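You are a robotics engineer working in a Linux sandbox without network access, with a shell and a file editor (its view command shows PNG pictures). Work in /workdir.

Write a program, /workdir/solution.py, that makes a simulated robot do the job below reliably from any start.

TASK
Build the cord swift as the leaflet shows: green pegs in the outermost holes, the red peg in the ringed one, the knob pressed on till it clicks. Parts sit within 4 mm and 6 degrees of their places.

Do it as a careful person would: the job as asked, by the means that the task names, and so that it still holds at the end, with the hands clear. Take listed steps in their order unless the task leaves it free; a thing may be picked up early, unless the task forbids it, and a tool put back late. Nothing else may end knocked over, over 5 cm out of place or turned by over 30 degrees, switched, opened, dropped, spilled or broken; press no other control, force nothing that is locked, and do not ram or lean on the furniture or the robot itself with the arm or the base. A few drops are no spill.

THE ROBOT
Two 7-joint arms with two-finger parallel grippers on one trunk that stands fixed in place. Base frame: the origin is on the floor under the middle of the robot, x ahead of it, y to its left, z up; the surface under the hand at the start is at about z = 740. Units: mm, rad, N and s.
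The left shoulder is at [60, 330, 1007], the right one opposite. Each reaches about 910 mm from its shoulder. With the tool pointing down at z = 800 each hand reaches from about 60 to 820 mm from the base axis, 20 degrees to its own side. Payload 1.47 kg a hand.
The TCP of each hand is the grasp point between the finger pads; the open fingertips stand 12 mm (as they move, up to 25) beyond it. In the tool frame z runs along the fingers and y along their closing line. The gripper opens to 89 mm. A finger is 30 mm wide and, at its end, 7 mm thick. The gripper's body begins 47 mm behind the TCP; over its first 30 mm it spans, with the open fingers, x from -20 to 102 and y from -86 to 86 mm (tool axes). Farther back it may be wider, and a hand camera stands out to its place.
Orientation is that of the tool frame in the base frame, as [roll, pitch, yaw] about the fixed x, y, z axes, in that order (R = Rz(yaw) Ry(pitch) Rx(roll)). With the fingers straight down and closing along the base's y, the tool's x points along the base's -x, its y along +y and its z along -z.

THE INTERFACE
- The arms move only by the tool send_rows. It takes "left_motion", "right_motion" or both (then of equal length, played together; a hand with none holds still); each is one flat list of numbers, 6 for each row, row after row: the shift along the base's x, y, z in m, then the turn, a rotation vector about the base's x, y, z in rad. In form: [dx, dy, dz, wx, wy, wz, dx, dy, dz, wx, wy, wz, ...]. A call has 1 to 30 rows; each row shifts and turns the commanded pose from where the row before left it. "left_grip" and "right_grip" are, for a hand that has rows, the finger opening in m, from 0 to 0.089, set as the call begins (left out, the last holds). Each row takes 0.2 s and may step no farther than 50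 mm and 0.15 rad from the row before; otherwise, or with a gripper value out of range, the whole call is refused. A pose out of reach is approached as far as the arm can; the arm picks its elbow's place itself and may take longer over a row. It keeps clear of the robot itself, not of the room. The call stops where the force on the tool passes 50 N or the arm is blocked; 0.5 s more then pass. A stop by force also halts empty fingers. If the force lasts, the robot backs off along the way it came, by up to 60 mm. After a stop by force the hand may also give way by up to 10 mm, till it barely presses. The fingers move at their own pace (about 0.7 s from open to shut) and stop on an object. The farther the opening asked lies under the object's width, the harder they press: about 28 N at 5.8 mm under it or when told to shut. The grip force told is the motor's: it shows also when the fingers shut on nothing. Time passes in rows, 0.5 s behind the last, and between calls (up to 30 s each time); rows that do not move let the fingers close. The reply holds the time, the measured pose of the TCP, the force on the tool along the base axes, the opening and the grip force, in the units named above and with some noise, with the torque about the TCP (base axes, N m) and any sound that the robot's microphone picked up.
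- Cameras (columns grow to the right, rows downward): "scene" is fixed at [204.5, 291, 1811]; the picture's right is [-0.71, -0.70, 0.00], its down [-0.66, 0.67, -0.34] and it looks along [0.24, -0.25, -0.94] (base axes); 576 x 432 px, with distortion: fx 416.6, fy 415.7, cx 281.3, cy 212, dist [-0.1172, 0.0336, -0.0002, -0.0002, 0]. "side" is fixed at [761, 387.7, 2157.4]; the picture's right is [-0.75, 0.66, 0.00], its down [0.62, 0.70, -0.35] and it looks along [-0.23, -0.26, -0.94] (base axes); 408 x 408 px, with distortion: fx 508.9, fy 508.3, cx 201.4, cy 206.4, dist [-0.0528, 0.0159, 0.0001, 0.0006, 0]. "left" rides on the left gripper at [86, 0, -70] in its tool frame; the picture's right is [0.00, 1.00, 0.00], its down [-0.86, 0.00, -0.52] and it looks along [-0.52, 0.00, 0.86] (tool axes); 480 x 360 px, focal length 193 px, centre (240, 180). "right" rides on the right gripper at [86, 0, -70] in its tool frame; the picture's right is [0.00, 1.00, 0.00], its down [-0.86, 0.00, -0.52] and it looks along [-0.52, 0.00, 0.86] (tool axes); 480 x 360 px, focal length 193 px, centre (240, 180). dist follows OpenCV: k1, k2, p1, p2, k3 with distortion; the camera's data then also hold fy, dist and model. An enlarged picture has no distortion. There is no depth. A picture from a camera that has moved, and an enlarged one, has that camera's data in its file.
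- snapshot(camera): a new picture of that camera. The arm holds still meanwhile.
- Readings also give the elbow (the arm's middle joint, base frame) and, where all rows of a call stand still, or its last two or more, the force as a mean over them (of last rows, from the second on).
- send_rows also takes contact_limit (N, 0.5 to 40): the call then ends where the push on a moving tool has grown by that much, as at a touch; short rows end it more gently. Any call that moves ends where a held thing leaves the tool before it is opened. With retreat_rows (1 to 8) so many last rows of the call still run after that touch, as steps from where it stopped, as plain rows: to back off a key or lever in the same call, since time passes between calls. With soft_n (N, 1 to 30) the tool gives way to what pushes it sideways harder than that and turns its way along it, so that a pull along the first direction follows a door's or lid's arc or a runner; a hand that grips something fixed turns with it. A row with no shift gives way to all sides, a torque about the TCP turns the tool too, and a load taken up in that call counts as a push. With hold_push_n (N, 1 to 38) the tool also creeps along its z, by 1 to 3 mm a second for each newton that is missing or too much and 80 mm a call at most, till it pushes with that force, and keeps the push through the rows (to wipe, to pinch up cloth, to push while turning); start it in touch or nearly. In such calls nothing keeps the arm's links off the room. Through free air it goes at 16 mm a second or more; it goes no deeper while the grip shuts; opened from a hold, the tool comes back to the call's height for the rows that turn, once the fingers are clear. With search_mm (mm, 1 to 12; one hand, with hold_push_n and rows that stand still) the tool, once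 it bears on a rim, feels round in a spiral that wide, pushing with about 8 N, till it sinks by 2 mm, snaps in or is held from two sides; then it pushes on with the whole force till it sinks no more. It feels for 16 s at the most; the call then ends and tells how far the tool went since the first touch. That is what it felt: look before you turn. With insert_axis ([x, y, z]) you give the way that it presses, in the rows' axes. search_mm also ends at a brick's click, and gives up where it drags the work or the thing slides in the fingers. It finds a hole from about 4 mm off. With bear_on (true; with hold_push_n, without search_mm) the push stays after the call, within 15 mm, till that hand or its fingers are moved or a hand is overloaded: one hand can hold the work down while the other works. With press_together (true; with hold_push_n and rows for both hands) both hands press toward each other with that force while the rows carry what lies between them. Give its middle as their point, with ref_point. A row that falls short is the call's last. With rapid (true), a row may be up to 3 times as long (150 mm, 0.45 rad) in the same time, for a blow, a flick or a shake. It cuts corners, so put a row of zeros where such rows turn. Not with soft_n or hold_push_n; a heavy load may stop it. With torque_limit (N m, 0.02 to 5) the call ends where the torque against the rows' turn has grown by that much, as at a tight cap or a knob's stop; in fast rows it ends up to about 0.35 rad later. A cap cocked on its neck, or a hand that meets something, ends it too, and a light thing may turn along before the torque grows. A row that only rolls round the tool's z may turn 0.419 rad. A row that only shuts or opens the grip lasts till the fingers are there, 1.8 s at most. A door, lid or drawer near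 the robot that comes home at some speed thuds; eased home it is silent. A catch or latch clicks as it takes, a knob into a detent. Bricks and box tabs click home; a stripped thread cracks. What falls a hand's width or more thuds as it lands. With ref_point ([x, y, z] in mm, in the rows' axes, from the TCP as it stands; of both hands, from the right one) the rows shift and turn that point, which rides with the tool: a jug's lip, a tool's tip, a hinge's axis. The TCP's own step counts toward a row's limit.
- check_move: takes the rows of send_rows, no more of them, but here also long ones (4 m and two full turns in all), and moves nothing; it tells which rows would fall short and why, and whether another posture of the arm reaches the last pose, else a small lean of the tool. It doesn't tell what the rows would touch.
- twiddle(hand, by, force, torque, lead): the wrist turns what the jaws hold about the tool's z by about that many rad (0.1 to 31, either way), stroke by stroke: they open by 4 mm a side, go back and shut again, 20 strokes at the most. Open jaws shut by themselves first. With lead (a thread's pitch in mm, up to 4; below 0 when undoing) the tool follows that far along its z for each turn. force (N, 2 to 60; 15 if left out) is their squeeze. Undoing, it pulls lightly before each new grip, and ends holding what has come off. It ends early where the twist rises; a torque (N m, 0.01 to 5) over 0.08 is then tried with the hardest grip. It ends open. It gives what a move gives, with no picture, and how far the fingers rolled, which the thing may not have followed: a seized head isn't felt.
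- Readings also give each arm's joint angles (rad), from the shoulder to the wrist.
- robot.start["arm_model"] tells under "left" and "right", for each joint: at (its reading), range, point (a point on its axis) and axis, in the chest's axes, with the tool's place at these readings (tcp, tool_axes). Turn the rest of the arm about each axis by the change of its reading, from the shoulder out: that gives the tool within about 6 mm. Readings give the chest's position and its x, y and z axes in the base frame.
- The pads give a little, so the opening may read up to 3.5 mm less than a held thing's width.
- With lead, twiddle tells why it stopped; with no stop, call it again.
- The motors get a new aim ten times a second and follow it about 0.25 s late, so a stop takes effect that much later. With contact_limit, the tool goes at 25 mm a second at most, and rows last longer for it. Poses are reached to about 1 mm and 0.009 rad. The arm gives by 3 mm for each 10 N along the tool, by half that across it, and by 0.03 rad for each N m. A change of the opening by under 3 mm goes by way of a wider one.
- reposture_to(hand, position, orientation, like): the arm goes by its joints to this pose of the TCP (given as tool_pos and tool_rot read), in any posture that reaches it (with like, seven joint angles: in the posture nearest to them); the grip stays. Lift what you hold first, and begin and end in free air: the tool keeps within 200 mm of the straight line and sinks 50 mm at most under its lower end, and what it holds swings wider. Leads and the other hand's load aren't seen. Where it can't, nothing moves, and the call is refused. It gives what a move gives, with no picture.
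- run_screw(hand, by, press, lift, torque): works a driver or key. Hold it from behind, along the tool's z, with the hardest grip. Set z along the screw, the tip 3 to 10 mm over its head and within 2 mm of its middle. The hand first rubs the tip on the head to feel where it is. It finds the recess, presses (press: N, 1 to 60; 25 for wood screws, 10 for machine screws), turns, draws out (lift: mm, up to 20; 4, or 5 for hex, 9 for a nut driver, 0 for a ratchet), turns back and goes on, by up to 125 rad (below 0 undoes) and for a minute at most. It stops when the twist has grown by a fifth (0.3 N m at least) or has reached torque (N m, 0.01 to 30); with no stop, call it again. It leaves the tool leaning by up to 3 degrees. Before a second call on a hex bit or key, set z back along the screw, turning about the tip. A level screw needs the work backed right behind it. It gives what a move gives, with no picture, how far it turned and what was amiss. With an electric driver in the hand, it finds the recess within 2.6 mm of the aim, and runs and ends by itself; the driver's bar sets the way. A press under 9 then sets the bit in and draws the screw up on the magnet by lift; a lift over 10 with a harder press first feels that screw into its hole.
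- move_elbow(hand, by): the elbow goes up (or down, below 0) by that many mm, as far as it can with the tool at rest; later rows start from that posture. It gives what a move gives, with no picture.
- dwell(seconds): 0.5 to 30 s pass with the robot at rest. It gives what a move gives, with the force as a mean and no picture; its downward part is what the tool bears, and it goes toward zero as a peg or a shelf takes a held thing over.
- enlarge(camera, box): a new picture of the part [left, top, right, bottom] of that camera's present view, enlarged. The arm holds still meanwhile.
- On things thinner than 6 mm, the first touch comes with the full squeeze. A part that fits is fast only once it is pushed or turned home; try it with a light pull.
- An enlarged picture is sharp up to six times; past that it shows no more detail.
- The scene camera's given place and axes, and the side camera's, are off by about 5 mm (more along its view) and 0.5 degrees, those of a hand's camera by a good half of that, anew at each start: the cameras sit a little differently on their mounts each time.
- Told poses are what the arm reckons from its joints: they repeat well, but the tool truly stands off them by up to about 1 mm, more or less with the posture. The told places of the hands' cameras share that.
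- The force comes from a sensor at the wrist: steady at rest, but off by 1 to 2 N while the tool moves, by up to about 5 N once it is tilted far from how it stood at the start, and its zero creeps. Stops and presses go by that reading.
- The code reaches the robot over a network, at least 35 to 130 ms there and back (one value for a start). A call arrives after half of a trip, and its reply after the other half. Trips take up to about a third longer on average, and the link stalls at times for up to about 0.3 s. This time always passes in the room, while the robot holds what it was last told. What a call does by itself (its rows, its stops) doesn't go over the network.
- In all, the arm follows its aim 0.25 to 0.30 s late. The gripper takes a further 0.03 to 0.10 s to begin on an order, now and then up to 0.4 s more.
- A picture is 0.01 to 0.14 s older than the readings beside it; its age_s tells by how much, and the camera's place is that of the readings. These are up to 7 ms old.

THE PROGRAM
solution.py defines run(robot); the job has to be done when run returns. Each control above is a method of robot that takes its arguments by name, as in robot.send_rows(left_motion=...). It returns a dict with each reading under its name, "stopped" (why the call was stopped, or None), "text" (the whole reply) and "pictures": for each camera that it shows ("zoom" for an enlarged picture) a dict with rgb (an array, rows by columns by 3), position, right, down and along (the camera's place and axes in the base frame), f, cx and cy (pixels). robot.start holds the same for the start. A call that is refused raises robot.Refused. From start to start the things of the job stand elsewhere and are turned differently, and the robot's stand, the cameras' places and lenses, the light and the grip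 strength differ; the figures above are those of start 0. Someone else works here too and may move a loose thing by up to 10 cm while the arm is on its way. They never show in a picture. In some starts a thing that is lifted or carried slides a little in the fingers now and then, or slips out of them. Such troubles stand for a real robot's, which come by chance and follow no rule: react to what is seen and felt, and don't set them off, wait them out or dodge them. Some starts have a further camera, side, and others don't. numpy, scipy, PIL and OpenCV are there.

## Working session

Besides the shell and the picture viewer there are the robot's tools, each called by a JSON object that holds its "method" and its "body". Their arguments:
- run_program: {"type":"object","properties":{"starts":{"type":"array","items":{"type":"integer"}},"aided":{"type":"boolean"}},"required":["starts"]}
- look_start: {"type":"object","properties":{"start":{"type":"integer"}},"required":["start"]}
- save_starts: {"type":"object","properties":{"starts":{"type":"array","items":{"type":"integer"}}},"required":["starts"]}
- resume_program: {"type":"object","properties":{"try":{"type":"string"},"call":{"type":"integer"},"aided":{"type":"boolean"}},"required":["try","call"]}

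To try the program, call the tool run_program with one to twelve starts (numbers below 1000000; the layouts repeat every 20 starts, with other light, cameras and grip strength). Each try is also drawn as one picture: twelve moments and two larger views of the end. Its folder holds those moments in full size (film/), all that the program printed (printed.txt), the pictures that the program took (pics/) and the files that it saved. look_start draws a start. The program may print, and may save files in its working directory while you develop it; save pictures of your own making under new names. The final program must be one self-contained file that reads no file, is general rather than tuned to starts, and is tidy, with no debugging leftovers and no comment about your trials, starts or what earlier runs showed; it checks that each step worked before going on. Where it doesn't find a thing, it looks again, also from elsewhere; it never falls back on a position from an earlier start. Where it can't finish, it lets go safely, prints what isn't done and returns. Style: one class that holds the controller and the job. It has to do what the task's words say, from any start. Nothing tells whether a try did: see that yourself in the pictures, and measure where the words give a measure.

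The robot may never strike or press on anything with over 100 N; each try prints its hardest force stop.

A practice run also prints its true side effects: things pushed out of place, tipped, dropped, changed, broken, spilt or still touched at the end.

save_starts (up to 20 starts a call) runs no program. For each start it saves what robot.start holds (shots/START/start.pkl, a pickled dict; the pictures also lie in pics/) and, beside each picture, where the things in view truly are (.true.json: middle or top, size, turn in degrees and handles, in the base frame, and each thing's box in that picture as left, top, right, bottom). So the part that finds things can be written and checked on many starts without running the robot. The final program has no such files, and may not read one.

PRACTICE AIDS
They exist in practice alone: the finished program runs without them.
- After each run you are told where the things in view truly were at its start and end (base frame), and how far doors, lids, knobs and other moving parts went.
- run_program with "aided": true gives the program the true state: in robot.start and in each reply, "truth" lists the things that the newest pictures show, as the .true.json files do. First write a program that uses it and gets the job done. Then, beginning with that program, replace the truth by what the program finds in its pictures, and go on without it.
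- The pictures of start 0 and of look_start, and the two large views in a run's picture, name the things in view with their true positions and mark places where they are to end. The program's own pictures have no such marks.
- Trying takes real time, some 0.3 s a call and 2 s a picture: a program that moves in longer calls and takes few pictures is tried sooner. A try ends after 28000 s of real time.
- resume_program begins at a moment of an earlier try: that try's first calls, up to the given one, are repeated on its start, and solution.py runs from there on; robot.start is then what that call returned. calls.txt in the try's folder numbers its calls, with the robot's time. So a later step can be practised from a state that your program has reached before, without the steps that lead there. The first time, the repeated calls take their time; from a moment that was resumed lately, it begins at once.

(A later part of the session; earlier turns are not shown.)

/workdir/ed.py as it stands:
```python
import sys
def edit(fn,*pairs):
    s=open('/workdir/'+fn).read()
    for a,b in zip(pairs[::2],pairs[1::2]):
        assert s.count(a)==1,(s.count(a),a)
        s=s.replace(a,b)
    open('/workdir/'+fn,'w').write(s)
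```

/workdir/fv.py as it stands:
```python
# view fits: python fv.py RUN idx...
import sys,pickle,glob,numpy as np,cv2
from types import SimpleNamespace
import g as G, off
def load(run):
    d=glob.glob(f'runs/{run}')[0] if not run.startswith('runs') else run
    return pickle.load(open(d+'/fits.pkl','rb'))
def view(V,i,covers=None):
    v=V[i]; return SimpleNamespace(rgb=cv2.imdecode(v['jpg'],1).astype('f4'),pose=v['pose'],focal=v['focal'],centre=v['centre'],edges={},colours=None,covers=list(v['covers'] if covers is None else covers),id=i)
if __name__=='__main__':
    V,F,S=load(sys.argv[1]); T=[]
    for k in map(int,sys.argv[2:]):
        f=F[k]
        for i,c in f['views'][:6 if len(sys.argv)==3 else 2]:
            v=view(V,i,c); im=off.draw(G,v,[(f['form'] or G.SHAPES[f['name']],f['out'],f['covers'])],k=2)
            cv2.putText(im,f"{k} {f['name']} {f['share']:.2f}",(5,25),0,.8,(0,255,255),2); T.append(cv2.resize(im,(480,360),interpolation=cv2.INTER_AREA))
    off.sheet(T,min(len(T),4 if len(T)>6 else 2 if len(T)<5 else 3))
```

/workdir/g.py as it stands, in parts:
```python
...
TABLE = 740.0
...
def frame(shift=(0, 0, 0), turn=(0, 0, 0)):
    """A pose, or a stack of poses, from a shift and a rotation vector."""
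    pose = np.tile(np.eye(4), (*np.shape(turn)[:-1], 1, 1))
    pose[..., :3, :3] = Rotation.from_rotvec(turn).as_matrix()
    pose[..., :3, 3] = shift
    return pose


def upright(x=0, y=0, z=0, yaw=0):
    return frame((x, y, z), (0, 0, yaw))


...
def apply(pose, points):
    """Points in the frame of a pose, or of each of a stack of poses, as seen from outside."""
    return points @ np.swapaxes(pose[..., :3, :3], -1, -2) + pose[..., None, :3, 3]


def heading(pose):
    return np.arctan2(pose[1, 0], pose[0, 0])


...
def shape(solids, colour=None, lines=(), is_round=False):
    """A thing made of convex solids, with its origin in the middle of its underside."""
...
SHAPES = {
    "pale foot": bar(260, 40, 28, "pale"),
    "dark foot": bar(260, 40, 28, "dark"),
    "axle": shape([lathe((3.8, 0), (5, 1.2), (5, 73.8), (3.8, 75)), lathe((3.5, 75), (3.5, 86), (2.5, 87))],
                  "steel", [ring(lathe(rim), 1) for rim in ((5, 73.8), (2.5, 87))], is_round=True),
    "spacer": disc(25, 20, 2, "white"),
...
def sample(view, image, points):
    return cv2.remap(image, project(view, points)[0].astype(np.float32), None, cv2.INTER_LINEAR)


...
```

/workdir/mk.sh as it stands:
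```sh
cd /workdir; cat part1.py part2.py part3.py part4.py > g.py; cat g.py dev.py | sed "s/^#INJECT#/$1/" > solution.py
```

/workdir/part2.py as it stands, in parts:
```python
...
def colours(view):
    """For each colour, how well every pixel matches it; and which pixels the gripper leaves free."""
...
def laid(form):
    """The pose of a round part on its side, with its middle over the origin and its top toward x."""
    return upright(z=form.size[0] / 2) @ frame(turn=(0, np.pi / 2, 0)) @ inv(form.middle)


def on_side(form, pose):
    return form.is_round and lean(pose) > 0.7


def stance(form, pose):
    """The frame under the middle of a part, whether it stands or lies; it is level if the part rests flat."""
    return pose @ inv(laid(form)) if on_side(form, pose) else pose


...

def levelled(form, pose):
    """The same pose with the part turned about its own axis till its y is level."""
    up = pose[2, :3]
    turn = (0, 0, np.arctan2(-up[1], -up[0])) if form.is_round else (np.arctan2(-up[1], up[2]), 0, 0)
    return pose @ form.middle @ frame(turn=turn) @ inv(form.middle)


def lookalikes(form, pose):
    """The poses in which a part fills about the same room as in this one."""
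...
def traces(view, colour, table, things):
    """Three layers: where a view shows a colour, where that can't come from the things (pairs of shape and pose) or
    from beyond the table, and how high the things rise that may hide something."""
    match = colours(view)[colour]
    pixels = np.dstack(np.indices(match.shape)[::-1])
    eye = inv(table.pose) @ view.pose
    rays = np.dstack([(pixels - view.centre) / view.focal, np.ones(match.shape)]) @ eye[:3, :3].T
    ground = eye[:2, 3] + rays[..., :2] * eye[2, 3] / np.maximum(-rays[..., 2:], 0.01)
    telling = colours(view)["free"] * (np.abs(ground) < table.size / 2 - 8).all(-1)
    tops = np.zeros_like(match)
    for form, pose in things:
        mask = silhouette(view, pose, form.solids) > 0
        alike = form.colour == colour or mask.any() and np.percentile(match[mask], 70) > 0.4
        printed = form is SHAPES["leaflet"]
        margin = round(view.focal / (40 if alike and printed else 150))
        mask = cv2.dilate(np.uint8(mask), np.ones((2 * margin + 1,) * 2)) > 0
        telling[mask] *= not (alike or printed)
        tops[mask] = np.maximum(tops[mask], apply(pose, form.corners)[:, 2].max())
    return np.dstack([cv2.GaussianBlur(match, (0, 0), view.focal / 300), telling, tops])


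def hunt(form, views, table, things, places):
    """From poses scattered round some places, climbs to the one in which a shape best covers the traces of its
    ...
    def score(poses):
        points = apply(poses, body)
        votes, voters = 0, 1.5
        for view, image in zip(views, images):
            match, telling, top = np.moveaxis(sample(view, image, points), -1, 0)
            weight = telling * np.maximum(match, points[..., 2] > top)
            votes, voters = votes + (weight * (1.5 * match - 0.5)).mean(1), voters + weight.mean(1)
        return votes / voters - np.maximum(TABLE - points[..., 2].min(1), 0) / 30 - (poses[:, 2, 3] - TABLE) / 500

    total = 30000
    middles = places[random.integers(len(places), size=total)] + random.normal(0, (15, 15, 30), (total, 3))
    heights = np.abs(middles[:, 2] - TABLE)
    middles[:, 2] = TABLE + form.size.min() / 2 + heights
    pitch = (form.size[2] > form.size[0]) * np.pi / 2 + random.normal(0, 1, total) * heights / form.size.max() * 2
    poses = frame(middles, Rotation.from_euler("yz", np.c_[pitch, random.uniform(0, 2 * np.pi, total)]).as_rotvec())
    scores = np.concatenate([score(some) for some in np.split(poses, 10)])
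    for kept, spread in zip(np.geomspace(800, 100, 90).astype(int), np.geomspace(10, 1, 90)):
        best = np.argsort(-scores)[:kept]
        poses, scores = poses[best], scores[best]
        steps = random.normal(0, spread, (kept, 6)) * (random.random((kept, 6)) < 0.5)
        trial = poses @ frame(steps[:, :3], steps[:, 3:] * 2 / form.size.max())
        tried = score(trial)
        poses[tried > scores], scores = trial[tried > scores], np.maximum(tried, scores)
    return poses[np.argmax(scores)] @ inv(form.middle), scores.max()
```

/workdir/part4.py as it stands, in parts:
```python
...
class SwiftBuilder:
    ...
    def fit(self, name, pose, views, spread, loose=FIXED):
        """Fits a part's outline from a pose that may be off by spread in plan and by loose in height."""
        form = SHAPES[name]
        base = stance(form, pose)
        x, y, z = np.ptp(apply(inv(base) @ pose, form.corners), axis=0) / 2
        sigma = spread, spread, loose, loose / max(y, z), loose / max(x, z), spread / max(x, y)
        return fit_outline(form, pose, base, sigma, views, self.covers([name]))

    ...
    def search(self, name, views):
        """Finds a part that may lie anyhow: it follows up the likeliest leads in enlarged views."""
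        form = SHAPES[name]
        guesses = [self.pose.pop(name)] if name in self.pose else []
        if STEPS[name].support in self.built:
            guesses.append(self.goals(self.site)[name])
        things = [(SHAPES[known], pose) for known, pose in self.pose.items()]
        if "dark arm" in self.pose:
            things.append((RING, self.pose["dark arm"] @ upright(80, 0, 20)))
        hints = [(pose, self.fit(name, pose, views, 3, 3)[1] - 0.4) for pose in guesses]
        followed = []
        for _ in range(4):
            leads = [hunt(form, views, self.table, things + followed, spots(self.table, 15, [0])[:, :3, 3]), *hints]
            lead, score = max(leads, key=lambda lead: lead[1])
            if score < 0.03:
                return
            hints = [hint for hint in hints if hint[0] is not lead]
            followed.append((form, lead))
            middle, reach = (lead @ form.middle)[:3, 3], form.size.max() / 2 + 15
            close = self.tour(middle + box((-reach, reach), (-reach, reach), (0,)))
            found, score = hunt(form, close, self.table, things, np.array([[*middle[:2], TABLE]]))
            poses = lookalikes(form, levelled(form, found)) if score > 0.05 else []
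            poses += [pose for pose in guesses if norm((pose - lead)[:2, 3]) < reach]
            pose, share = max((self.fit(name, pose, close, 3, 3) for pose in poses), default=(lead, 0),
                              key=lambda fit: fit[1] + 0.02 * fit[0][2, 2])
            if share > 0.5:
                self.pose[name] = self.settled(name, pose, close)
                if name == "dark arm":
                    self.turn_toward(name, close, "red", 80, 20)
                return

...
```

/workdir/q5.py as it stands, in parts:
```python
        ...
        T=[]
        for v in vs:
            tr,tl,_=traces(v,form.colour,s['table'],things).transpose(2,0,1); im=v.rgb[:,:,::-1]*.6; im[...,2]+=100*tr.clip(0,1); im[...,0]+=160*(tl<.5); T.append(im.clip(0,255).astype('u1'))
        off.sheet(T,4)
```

View /workdir/v/a.png

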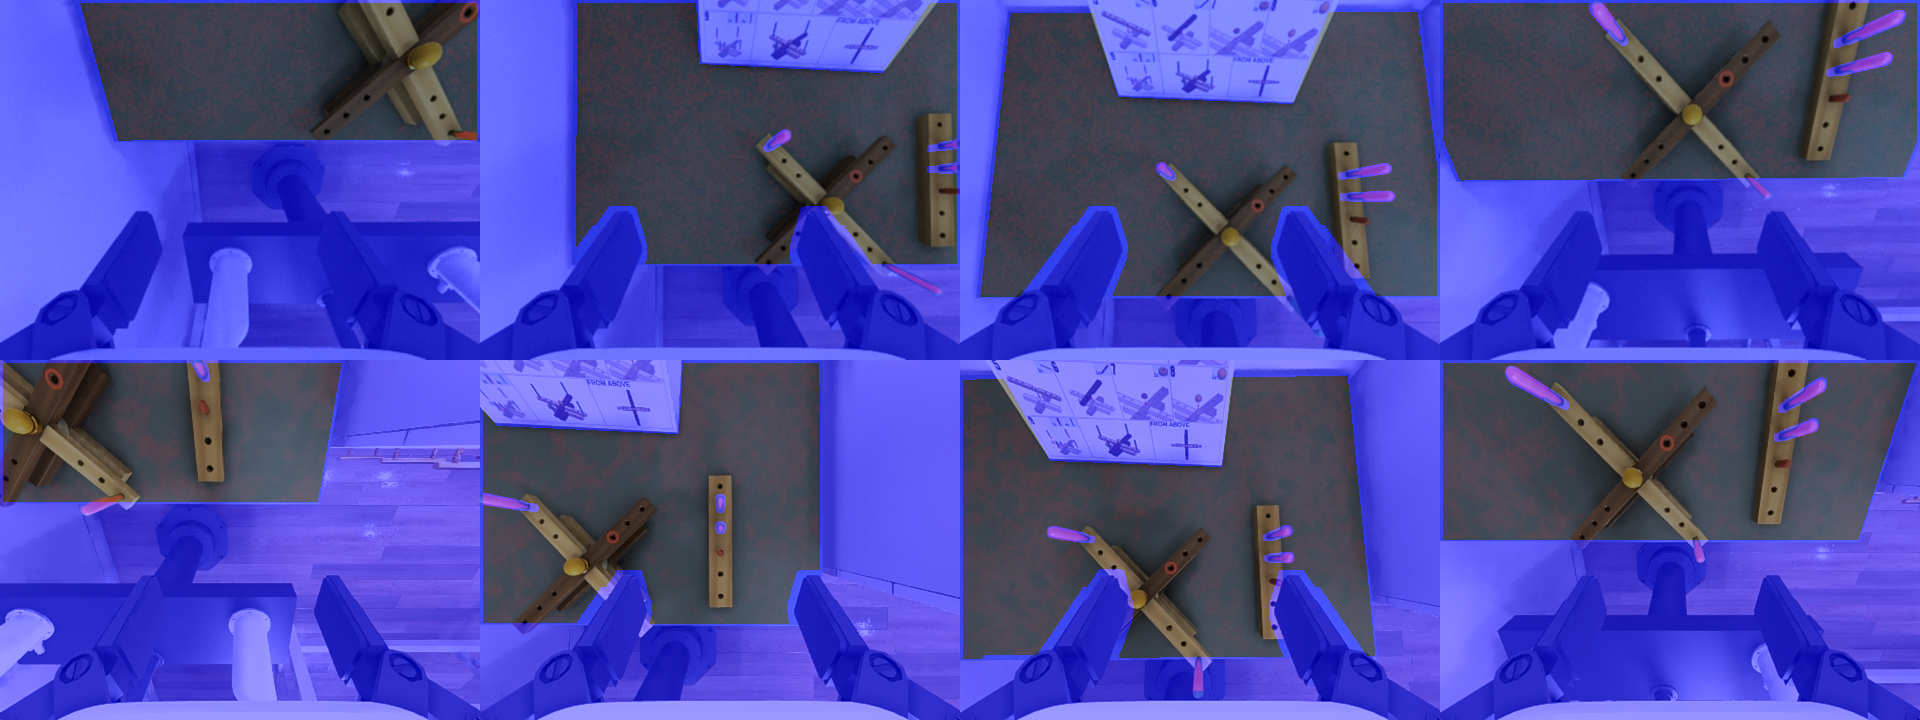

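```bash
cd /workdir && python - <<'EOF'
from ed import edit
edit('part2.py','''    telling = colours(view)["free"] * (np.abs(ground) < table.size / 2 - 8).all(-1)
''','''    telling = colours(view)["free"] * ((np.abs(ground) < table.size / 2 - 8).all(-1) | (colour in ("green", "red")))
''',
'''    middles = places[random.integers(len(places), size=total)] + random.normal(0, (15, 15, 30), (total, 3))
    heights = np.abs(middles[:, 2] - TABLE)
    middles[:, 2] = TABLE + form.size.min() / 2 + heights
    pitch = (form.size[2] > form.size[0]) * np.pi / 2 + random.normal(0, 1, total) * heights / form.size.max() * 2
    poses = frame(middles, Rotation.from_euler("yz", np.c_[pitch, random.uniform(0, 2 * np.pi, total)]).as_rotvec())
''','''    lying, propped = random.random((2, total)) < 0.5
    pitch = lying * form.is_round * np.pi / 2 + propped * random.normal(0, 40 / form.size.max(), total)
    poses = frame(places[random.integers(len(places), size=total)] + random.normal(0, (15, 15, 0), (total, 3)),
                  Rotation.from_euler("yz", np.c_[pitch, random.uniform(0, 2 * np.pi, total)]).as_rotvec())
    poses[:, 2, 3] += np.abs(poses[:, 2, :3]) @ form.size / 2 + propped * np.abs(random.normal(0, 30, total))
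''','''    """Three layers: where a view shows a colour, where that can't come from the things (pairs of shape and pose) or
    from beyond the table, and how high the things rise that may hide something."""''',
'''    """Three layers: where a view shows a colour, where that can't come from the room or the things (pairs of shape
    and pose), and how high the things rise that may hide something."""''')
EOF
sh mk.sh; export OMP_NUM_THREADS=1; (for r in 015_start12 016_start0 016_start2 016_start3; do python q5.py $r; done > /tmp/a.txt 2>&1 & for r in 016_start7 016_start11; do python q5.py $r; done > /tmp/b.txt 2>&1; wait); cat /tmp/a.txt /tmp/b.txt | tr -d '()' | cut -c1-150
```

```text
1 axle 1.5 [888, -297, 749], 90, 0.33 [473, 16, 744], 91, 0.19 close [888, -297, 749], 92, 0.22 truth [[886.0, -296.0, 745.0], 90]
1 collar 2.0 [256, -348, 752], 57, 0.37 [696, -304, 760], 46, 0.03 close [213, -337, 743], 0, -0.01 truth [[254.0, -352.0, 745.0], 0]
3 green peg 1 2.1 [446, -282, 806], 8, 0.31 [739, 201, 745], 90, -0.01 close [448, -280, 794], 5, 0.49 truth []
1 green peg 2 2.4 [541, -135, 750], 91, 0.69 [919, 230, 745], 90, -0.01 close [540, -135, 750], 91, 0.71 truth [[540.0, -135.0, 747.0], 90]
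3 green peg 4 2.1 [563, -88, 798], 2, 0.58 [1007, 210, 745], 90, -0.01 close [563, -88, 799], 1, 0.59 truth []
1 green peg 2 2.4 [992, 219, 745], 90, -0.01 [992, 219, 745], 90, -0.01 close [993, 229, 745], 90, -0.01 truth []
3 green peg 4 2.0 [710, -262, 796], 17, 0.5 [705, -249, 803], 2, 0.19 close [705, -250, 795], 6, 0.55 truth []
5 red peg 2.5 [625, -88, 772], 10, 0.38 [1042, 172, 745], 90, -0.01 close [626, -87, 775], 8, 0.52 truth [[625.0, -87.0, 770.0], 0]
7 red peg 2.2 [626, -85, 776], 1, 0.37 [1059, 88, 745], 90, -0.01 close [627, -87, 769], 176, 0.5 truth [[625.0, -87.0, 770.0], 0]
1 green peg 1 2.0 [431, -266, 823], 9, 0.27 [915, 36, 745], 90, -0.01 close [438, -266, 846], 3, 0.39 truth []
3 green peg 3 2.0 [660, -211, 824], 10, 0.43 [922, -34, 745], 90, -0.01 close [660, -206, 824], 5, 0.54 truth []
5 green peg 4 2.3 [525, -234, 797], 1, 0.5 [911, 52, 745], 90, -0.01 close [525, -234, 795], 1, 0.53 truth []
1 axle 2.0 [456, -9, 746], 92, 0.34 [562, 109, 761], 91, 0.17 close [445, 10, 744], 90, 0.02 truth [[700.0, -256.0, 792.0], 0]
3 green peg 1 2.2 [520, -74, 746], 92, 0.61 [924, 182, 745], 90, -0.01 close [520, -73, 745], 90, 0.59 truth [[519.0, -71.0, 747.0], 90]
5 green peg 1 2.0 [403, 216, 745], 91, 0.54 [908, 104, 745], 90, -0.01 close [403, 214, 750], 96, 0.56 truth [[403.0, 214.0, 747.0], 90]
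7 green peg 1 1.9 [403, 211, 748], 94, 0.58 [958, 10, 745], 90, -0.01 close [402, 214, 747], 91, 0.58 truth [[403.0, 214.0, 747.0], 90]
9 green peg 1 2.5 [407, 211, 753], 83, 0.55 [1034, 35, 745], 90, -0.01 close [403, 216, 748], 92, 0.59 truth [[403.0, 214.0, 747.0], 90]
11 green peg 1 2.2 [402, 215, 747], 92, 0.56 [979, 292, 745], 90, -0.01 close [403, 216, 749], 95, 0.56 truth [[403.0, 214.0, 747.0], 90]
```

```bash
cd /workdir && python - <<'EOF'
from ed import edit
edit('part2.py','''            votes, voters = votes + (weight * (1.5 * match - 0.5)).mean(1), voters + weight.mean(1)
        return votes / voters - np.maximum(TABLE - points[..., 2].min(1), 0) / 30 - (poses[:, 2, 3] - TABLE) / 500
''','''            votes, voters = votes + (weight * match**2).mean(1), voters + weight.mean(1)
        sunk = np.maximum(TABLE - points[..., 2].min(1), 0)
        return votes / voters * np.exp((TABLE - poses[:, 2, 3]) / 300 - sunk / 10)
''')
EOF
sh mk.sh; export OMP_NUM_THREADS=1; (for r in 015_start12 016_start0 016_start2 016_start3; do python q5.py $r; done > /tmp/a.txt 2>&1 & for r in 016_start7 016_start11; do python q5.py $r; done > /tmp/b.txt 2>&1; wait); cat /tmp/a.txt /tmp/b.txt | tr -d '()' | cut -c1-150;  grep -A16 "SEARCH axle" runs/016_start11/log.txt | cut -c1-150; grep -A10 "SEARCH collar" runs/016_start0/log.txt | cut -c1-150
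```

```text
1 axle 1.5 [882, -296, 752], 88, 0.34 [689, 474, 755], 88, 0.21 close [886, -297, 749], 86, 0.25 truth [[886.0, -296.0, 745.0], 90]
1 collar 1.5 [254, -348, 754], 50, 0.38 [684, -297, 762], 75, 0.13 close [254, -347, 756], 73, 0.02 truth [[254.0, -352.0, 745.0], 0]
3 green peg 1 2.4 [441, -294, 802], 25, 0.41 [445, -284, 793], 15, 0.16 close [448, -280, 793], 4, 0.51 truth []
1 green peg 2 2.6 [540, -134, 749], 91, 0.69 [548, -140, 745], 90, 0.04 close [540, -135, 750], 93, 0.7 truth [[540.0, -135.0, 747.0], 90]
3 green peg 4 2.2 [562, -88, 794], 3, 0.57 [556, -93, 803], 5, 0.04 close [563, -87, 792], 2, 0.58 truth []
1 green peg 2 2.0 [462, -80, 835], 7, 0.31 [458, 64, 745], 90, 0.03 close [464, -82, 846], 2, 0.44 truth []
3 green peg 4 2.0 [712, -265, 796], 18, 0.54 [706, -252, 794], 9, 0.31 close [708, -257, 791], 16, 0.56 truth []
5 red peg 1.9 [625, -87, 776], 8, 0.43 [579, 11, 778], 35, 0.02 close [626, -87, 774], 10, 0.53 truth [[625.0, -87.0, 770.0], 0]
7 red peg 1.8 [626, -86, 773], 174, 0.44 [659, -65, 747], 94, 0.06 close [626, -87, 770], 174, 0.53 truth [[625.0, -87.0, 770.0], 0]
1 green peg 1 2.2 [434, -265, 836], 9, 0.37 [368, -415, 772], 128, 0.15 close [438, -266, 847], 2, 0.42 truth []
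3 green peg 3 2.1 [662, -212, 812], 8, 0.49 [659, -216, 857], 13, 0.31 close [660, -211, 813], 7, 0.53 truth []
5 green peg 4 2.5 [525, -233, 794], 2, 0.51 [733, 333, 783], 39, 0.04 close [525, -233, 792], 1, 0.53 truth []
1 axle 2.4 [456, -7, 745], 90, 0.35 [444, -333, 756], 75, 0.25 close [469, 56, 779], 34, 0.08 truth [[700.0, -256.0, 792.0], 0]
3 green peg 1 2.5 [520, -73, 746], 90, 0.62 [509, -38, 749], 87, 0.09 close [520, -72, 746], 89, 0.6 truth [[519.0, -71.0, 747.0], 90]
5 green peg 1 1.8 [405, 212, 752], 88, 0.53 [430, 200, 788], 21, 0.05 close [404, 212, 750], 96, 0.56 truth [[403.0, 214.0, 747.0], 90]
7 green peg 1 2.1 [403, 215, 748], 92, 0.57 [418, 199, 766], 113, 0.05 close [402, 214, 748], 94, 0.58 truth [[403.0, 214.0, 747.0], 90]
9 green peg 1 1.8 [403, 212, 748], 88, 0.58 [397, 221, 747], 88, 0.05 close [403, 216, 748], 93, 0.58 truth [[403.0, 214.0, 747.0], 90]
11 green peg 1 2.2 [402, 214, 748], 93, 0.54 [429, 201, 791], 24, 0.05 close [404, 213, 750], 96, 0.56 truth [[403.0, 214.0, 747.0], 90]
SEARCH axle #149 snap 1
    hunt [([465.0, -10.0, 765.0], 86, 0.37), ([446.0, -322.0, 770.0], 133, 0.29), ([577.0, 127.0, 763.0], 90, 0.27)]
    fit#57 axle q=0.75 d=[-1.7  0.  -1.7] r=[-0.2  0.7 -0.3] mid=[ 698.3 -255.4  789.8] yaw=13.8 lean=1
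    fit#58 axle q=0.37 d=[ 0.2  3.1 -3.6] r=[-5.6  4.7  5.5] mid=[535.7  54.3 782.5] yaw=-39.4 lean=7
    hunt [([718.0, -261.0, 775.0], 140, 0.31)]
    fit#59 axle q=0.23 d=[ 1.7 -0.8 -4.9] r=[-32.5  -2.6  -1. ] mid=[ 719.  -257.5  770.1] yaw=152.3 lean=137
    fit#60 axle q=0.31 d=[ 0.9 -5.6  0.1] r=[ 7.8  8.8 -0.7] mid=[ 710.  -271.4  779. ] yaw=-68.8 lean=32
    fit#61 axle q=0.64 d=[-0.5 -1.  -2.1] r=[-0.3  0.1 21.5] mid=[ 699.3 -256.1  789.4] yaw=35.7 lean=0
    truth steel axle [700.0, -256.0, 792.0] -62.0 0 [748.0, 835.0]
  FOUND axle [ 699.28 -256.14  789.42] [-0.    0.01  1.  ] 0
  missing []
TAKE axle #175 t=265.7 r p=[ 369.3 -314.3 1110.6] F=[ 0.1 -0.2  0.1] w=39.5 cost 3.3 tilt 0.00 yaw -2.00 open 23 at [ 0.  0. 72.]
    truth steel axle [700.0, -256.0, 792.0] -62.0 0 [748.0, 835.0]
    fit#62 axle q=0.84 d=[2.6 1.8 0.1] r=[  0.3  -0.2 -28. ] mid=[ 700.3 -253.5  789.5] yaw=7.7 lean=0
   #182 t=282.2 r p=[ 699.5 -253.3  818.2] F=[ 0.3 -0.2 -0.1] w=10.0  e=[0. 0. 0.]  
LEAVE axle #182 ('dark foot', 25)
    truth steel axle [528.0, 54.0, 854.0] 125.0 1 [810.0, 897.0]
SEARCH collar #186 snap 1
    hunt [([254.0, -349.0, 754.0], 113, 0.41), ([688.0, -295.0, 772.0], 123, 0.17)]
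    fit#76 collar q=0.88 d=[1.5 1.2 2. ] r=[1.2 0.3 1.5] mid=[ 254.7 -351.4  747. ] yaw=-0.8 lean=1
    fit#77 collar q=0.58 d=[2.1 0.2 1.5] r=[ 3.6 -6.4  0.8] mid=[438.2  69.8 814.4] yaw=60.5 lean=7
    hunt [([228.0, -348.0, 769.0], 61, 0.0)]
    fit#78 collar q=0.80 d=[1.8 1.3 2.5] r=[-0.1 -1.8  0.6] mid=[ 254.8 -351.2  747.5] yaw=-1.7 lean=2
    fit#79 collar q=0.52 d=[-1.6 -0.4  0. ] r=[ 0.  -0.   5.9] mid=[ 253.3 -351.5  745. ] yaw=4.2 lean=0
    truth brass collar [254.0, -352.0, 745.0] -178.0 0 [740.0, 750.0]
  FOUND collar [ 253.28 -351.55  745.  ] [-0. -0.  1.] 0
  missing []
TAKE collar #212 t=312.1 r p=[ 371.4 -314.6 1109.7] F=[ 0.  -0.2 -0.4] w=40.1 cost 9.9 tilt 0.00 yaw 1.38 open 43 at [ 0.  0. 26.]
```

```bash
cd /workdir && export OMP_NUM_THREADS=1; sed -i 's/off.sheet(T,4)/off.sheet(T,4,size=(400,300))/' q5.py; python q5.py 016_start11 1 >/dev/null; python - <<'EOF'
import fv,numpy as np,cv2
from g import *
for run in ('016_start11','016_start3'):
  V,F,S=fv.load(run); R=[]
  for i in range(1,len(V)):
    if V[i]['focal']>200 and V[i-1]['focal']<200 and V[i]['call']==V[i-1]['call']+1:
        a,b=fv.view(V,i-1),fv.view(V,i); k=a.focal/b.focal
        pts=apply(b.pose,np.array([[(u-b.centre[0])/b.focal,(v-b.centre[1])/b.focal,1] for u in range(20,b.rgb.shape[1]-20,20) for v in range(20,b.rgb.shape[0]-20,20)])*300)[None]
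        R.append(np.median((sample(b,b.rgb,pts)[0]+1)/(sample(a,a.rgb,pts)[0]+1),axis=0))
  print(b.rgb.shape,np.percentile(R,[0,10,50,90,100],axis=0).round(2).tolist())
EOF
```

```text
(360, 480, 3) [[0.86, 0.86, 0.86], [1.01, 1.01, 1.01], [1.39, 1.4, 1.41], [1.67, 1.67, 1.68], [1.91, 1.9, 1.9]]
(360, 480, 3) [[0.96, 0.95, 0.93], [1.16, 1.16, 1.17], [1.32, 1.32, 1.34], [1.56, 1.57, 1.57], [1.71, 1.72, 1.73]]
```

View /workdir/v/a.png

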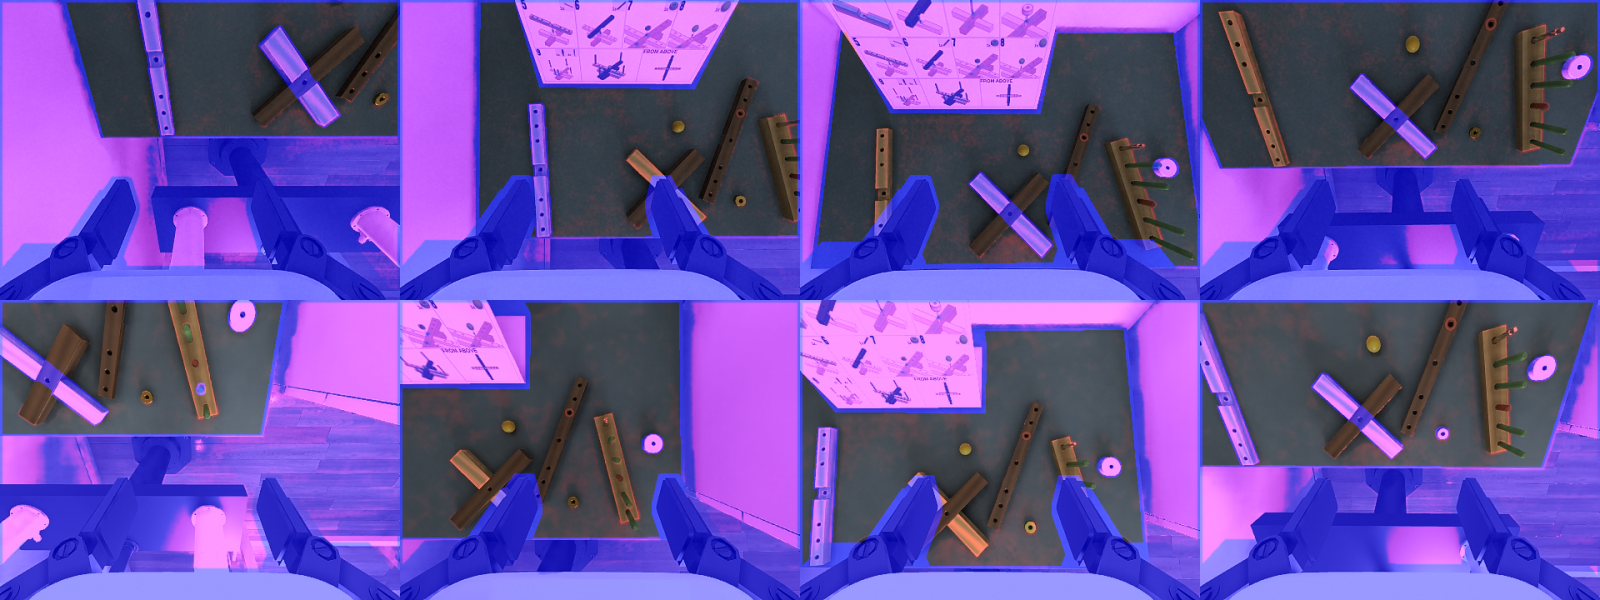

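```bash
cd /workdir && export OMP_NUM_THREADS=1; python - <<'EOF'
from ed import edit
edit('part2.py','''        alike = form.colour == colour or mask.any() and np.percentile(match[mask], 70) > 0.4
''','''        alike = colour in (form.colour, "steel") or match[mask].sum() > 0.2 * mask.sum()
''')
edit('q5.py','for v in vs:\n','for v in (cl if len(sys.argv)>3 else vs):\n')
EOF
sh mk.sh; python q5.py 016_start11 1; python q5.py 015_start12 1; python q5.py 016_start0 1 c
```

```text
1 axle 2.3 ([1031, 520, 773], 56, 0.22) ([704, -268, 806], 146, 0.2) close ([1034, 503, 840], 16, 0.0) truth [([700.0, -256.0, 792.0], 0)]
1 axle 1.6 ([884, -296, 752], 89, 0.35) ([1002, -222, 761], 65, 0.18) close ([886, -298, 749], 90, 0.25) truth [([886.0, -296.0, 745.0], 90)]
1 collar 2.1 ([254, -348, 754], 50, 0.38) ([684, -297, 762], 75, 0.13) close ([254, -347, 756], 73, 0.02) truth [([254.0, -352.0, 745.0], 0)]
```

View /workdir/v/a.png

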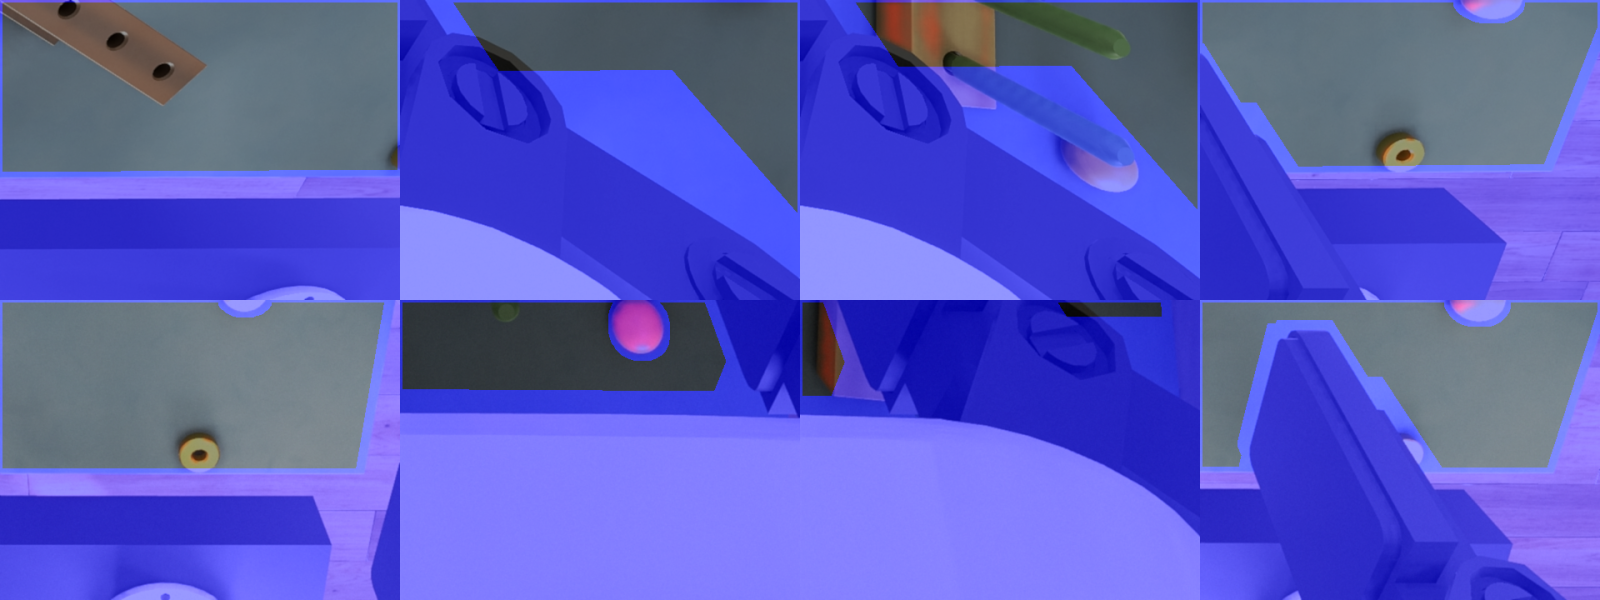

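```bash
cd /workdir && python - <<'EOF'
from ed import edit
edit('part2.py','''def levelled(form, pose):''','''def rested(form, pose):
    """The nearest pose in which a part rests flat on the table."""
    base = stance(form, levelled(form, pose) if on_side(form, pose) else pose)
    flat = upright(*(pose @ form.middle)[:2, 3], TABLE, heading(base))
    return flat @ laid(form) if on_side(form, pose) else flat


def levelled(form, pose):''')
edit('part4.py','''            found, score = hunt(form, close, self.table, things, np.array([[*middle[:2], TABLE]]))
            poses = lookalikes(form, levelled(form, found)) if score > 0.05 else []
''','''            found, _ = hunt(form, views + close, self.table, things + followed[:-1], np.array([[*middle[:2], TABLE]]))
            poses = lookalikes(form, levelled(form, found))
            poses += [rested(form, pose) for pose in poses]
''',
'''            pose, share = max((self.fit(name, pose, close, 3, 3) for pose in poses), default=(lead, 0),
''','''            pose, share = max((self.fit(name, pose, close, 3, 3) for pose in poses),
''',
'''            if score < 0.03:
''','''            if score < 0.08:
''','''[1] - 0.4) for pose in guesses]''','''[1] - 0.35) for pose in guesses]''',
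'''        form = SHAPES[name]
        pose = levelled(form, pose) if on_side(form, pose) else pose
        base = stance(form, pose)
        flat = upright(*base[:2, 3], TABLE, heading(base)) @ inv(base) @ pose
''','''        form = SHAPES[name]
        pose, flat = levelled(form, pose) if on_side(form, pose) else pose, rested(form, pose)
''')
EOF
sh mk.sh "INJECT={'pale foot':.2,'dark foot':.3,'spacer':.4,'pale arm':.3,'dark arm':.3,'collar':.4,'knob':.7}"
```

```text
(no output)
```

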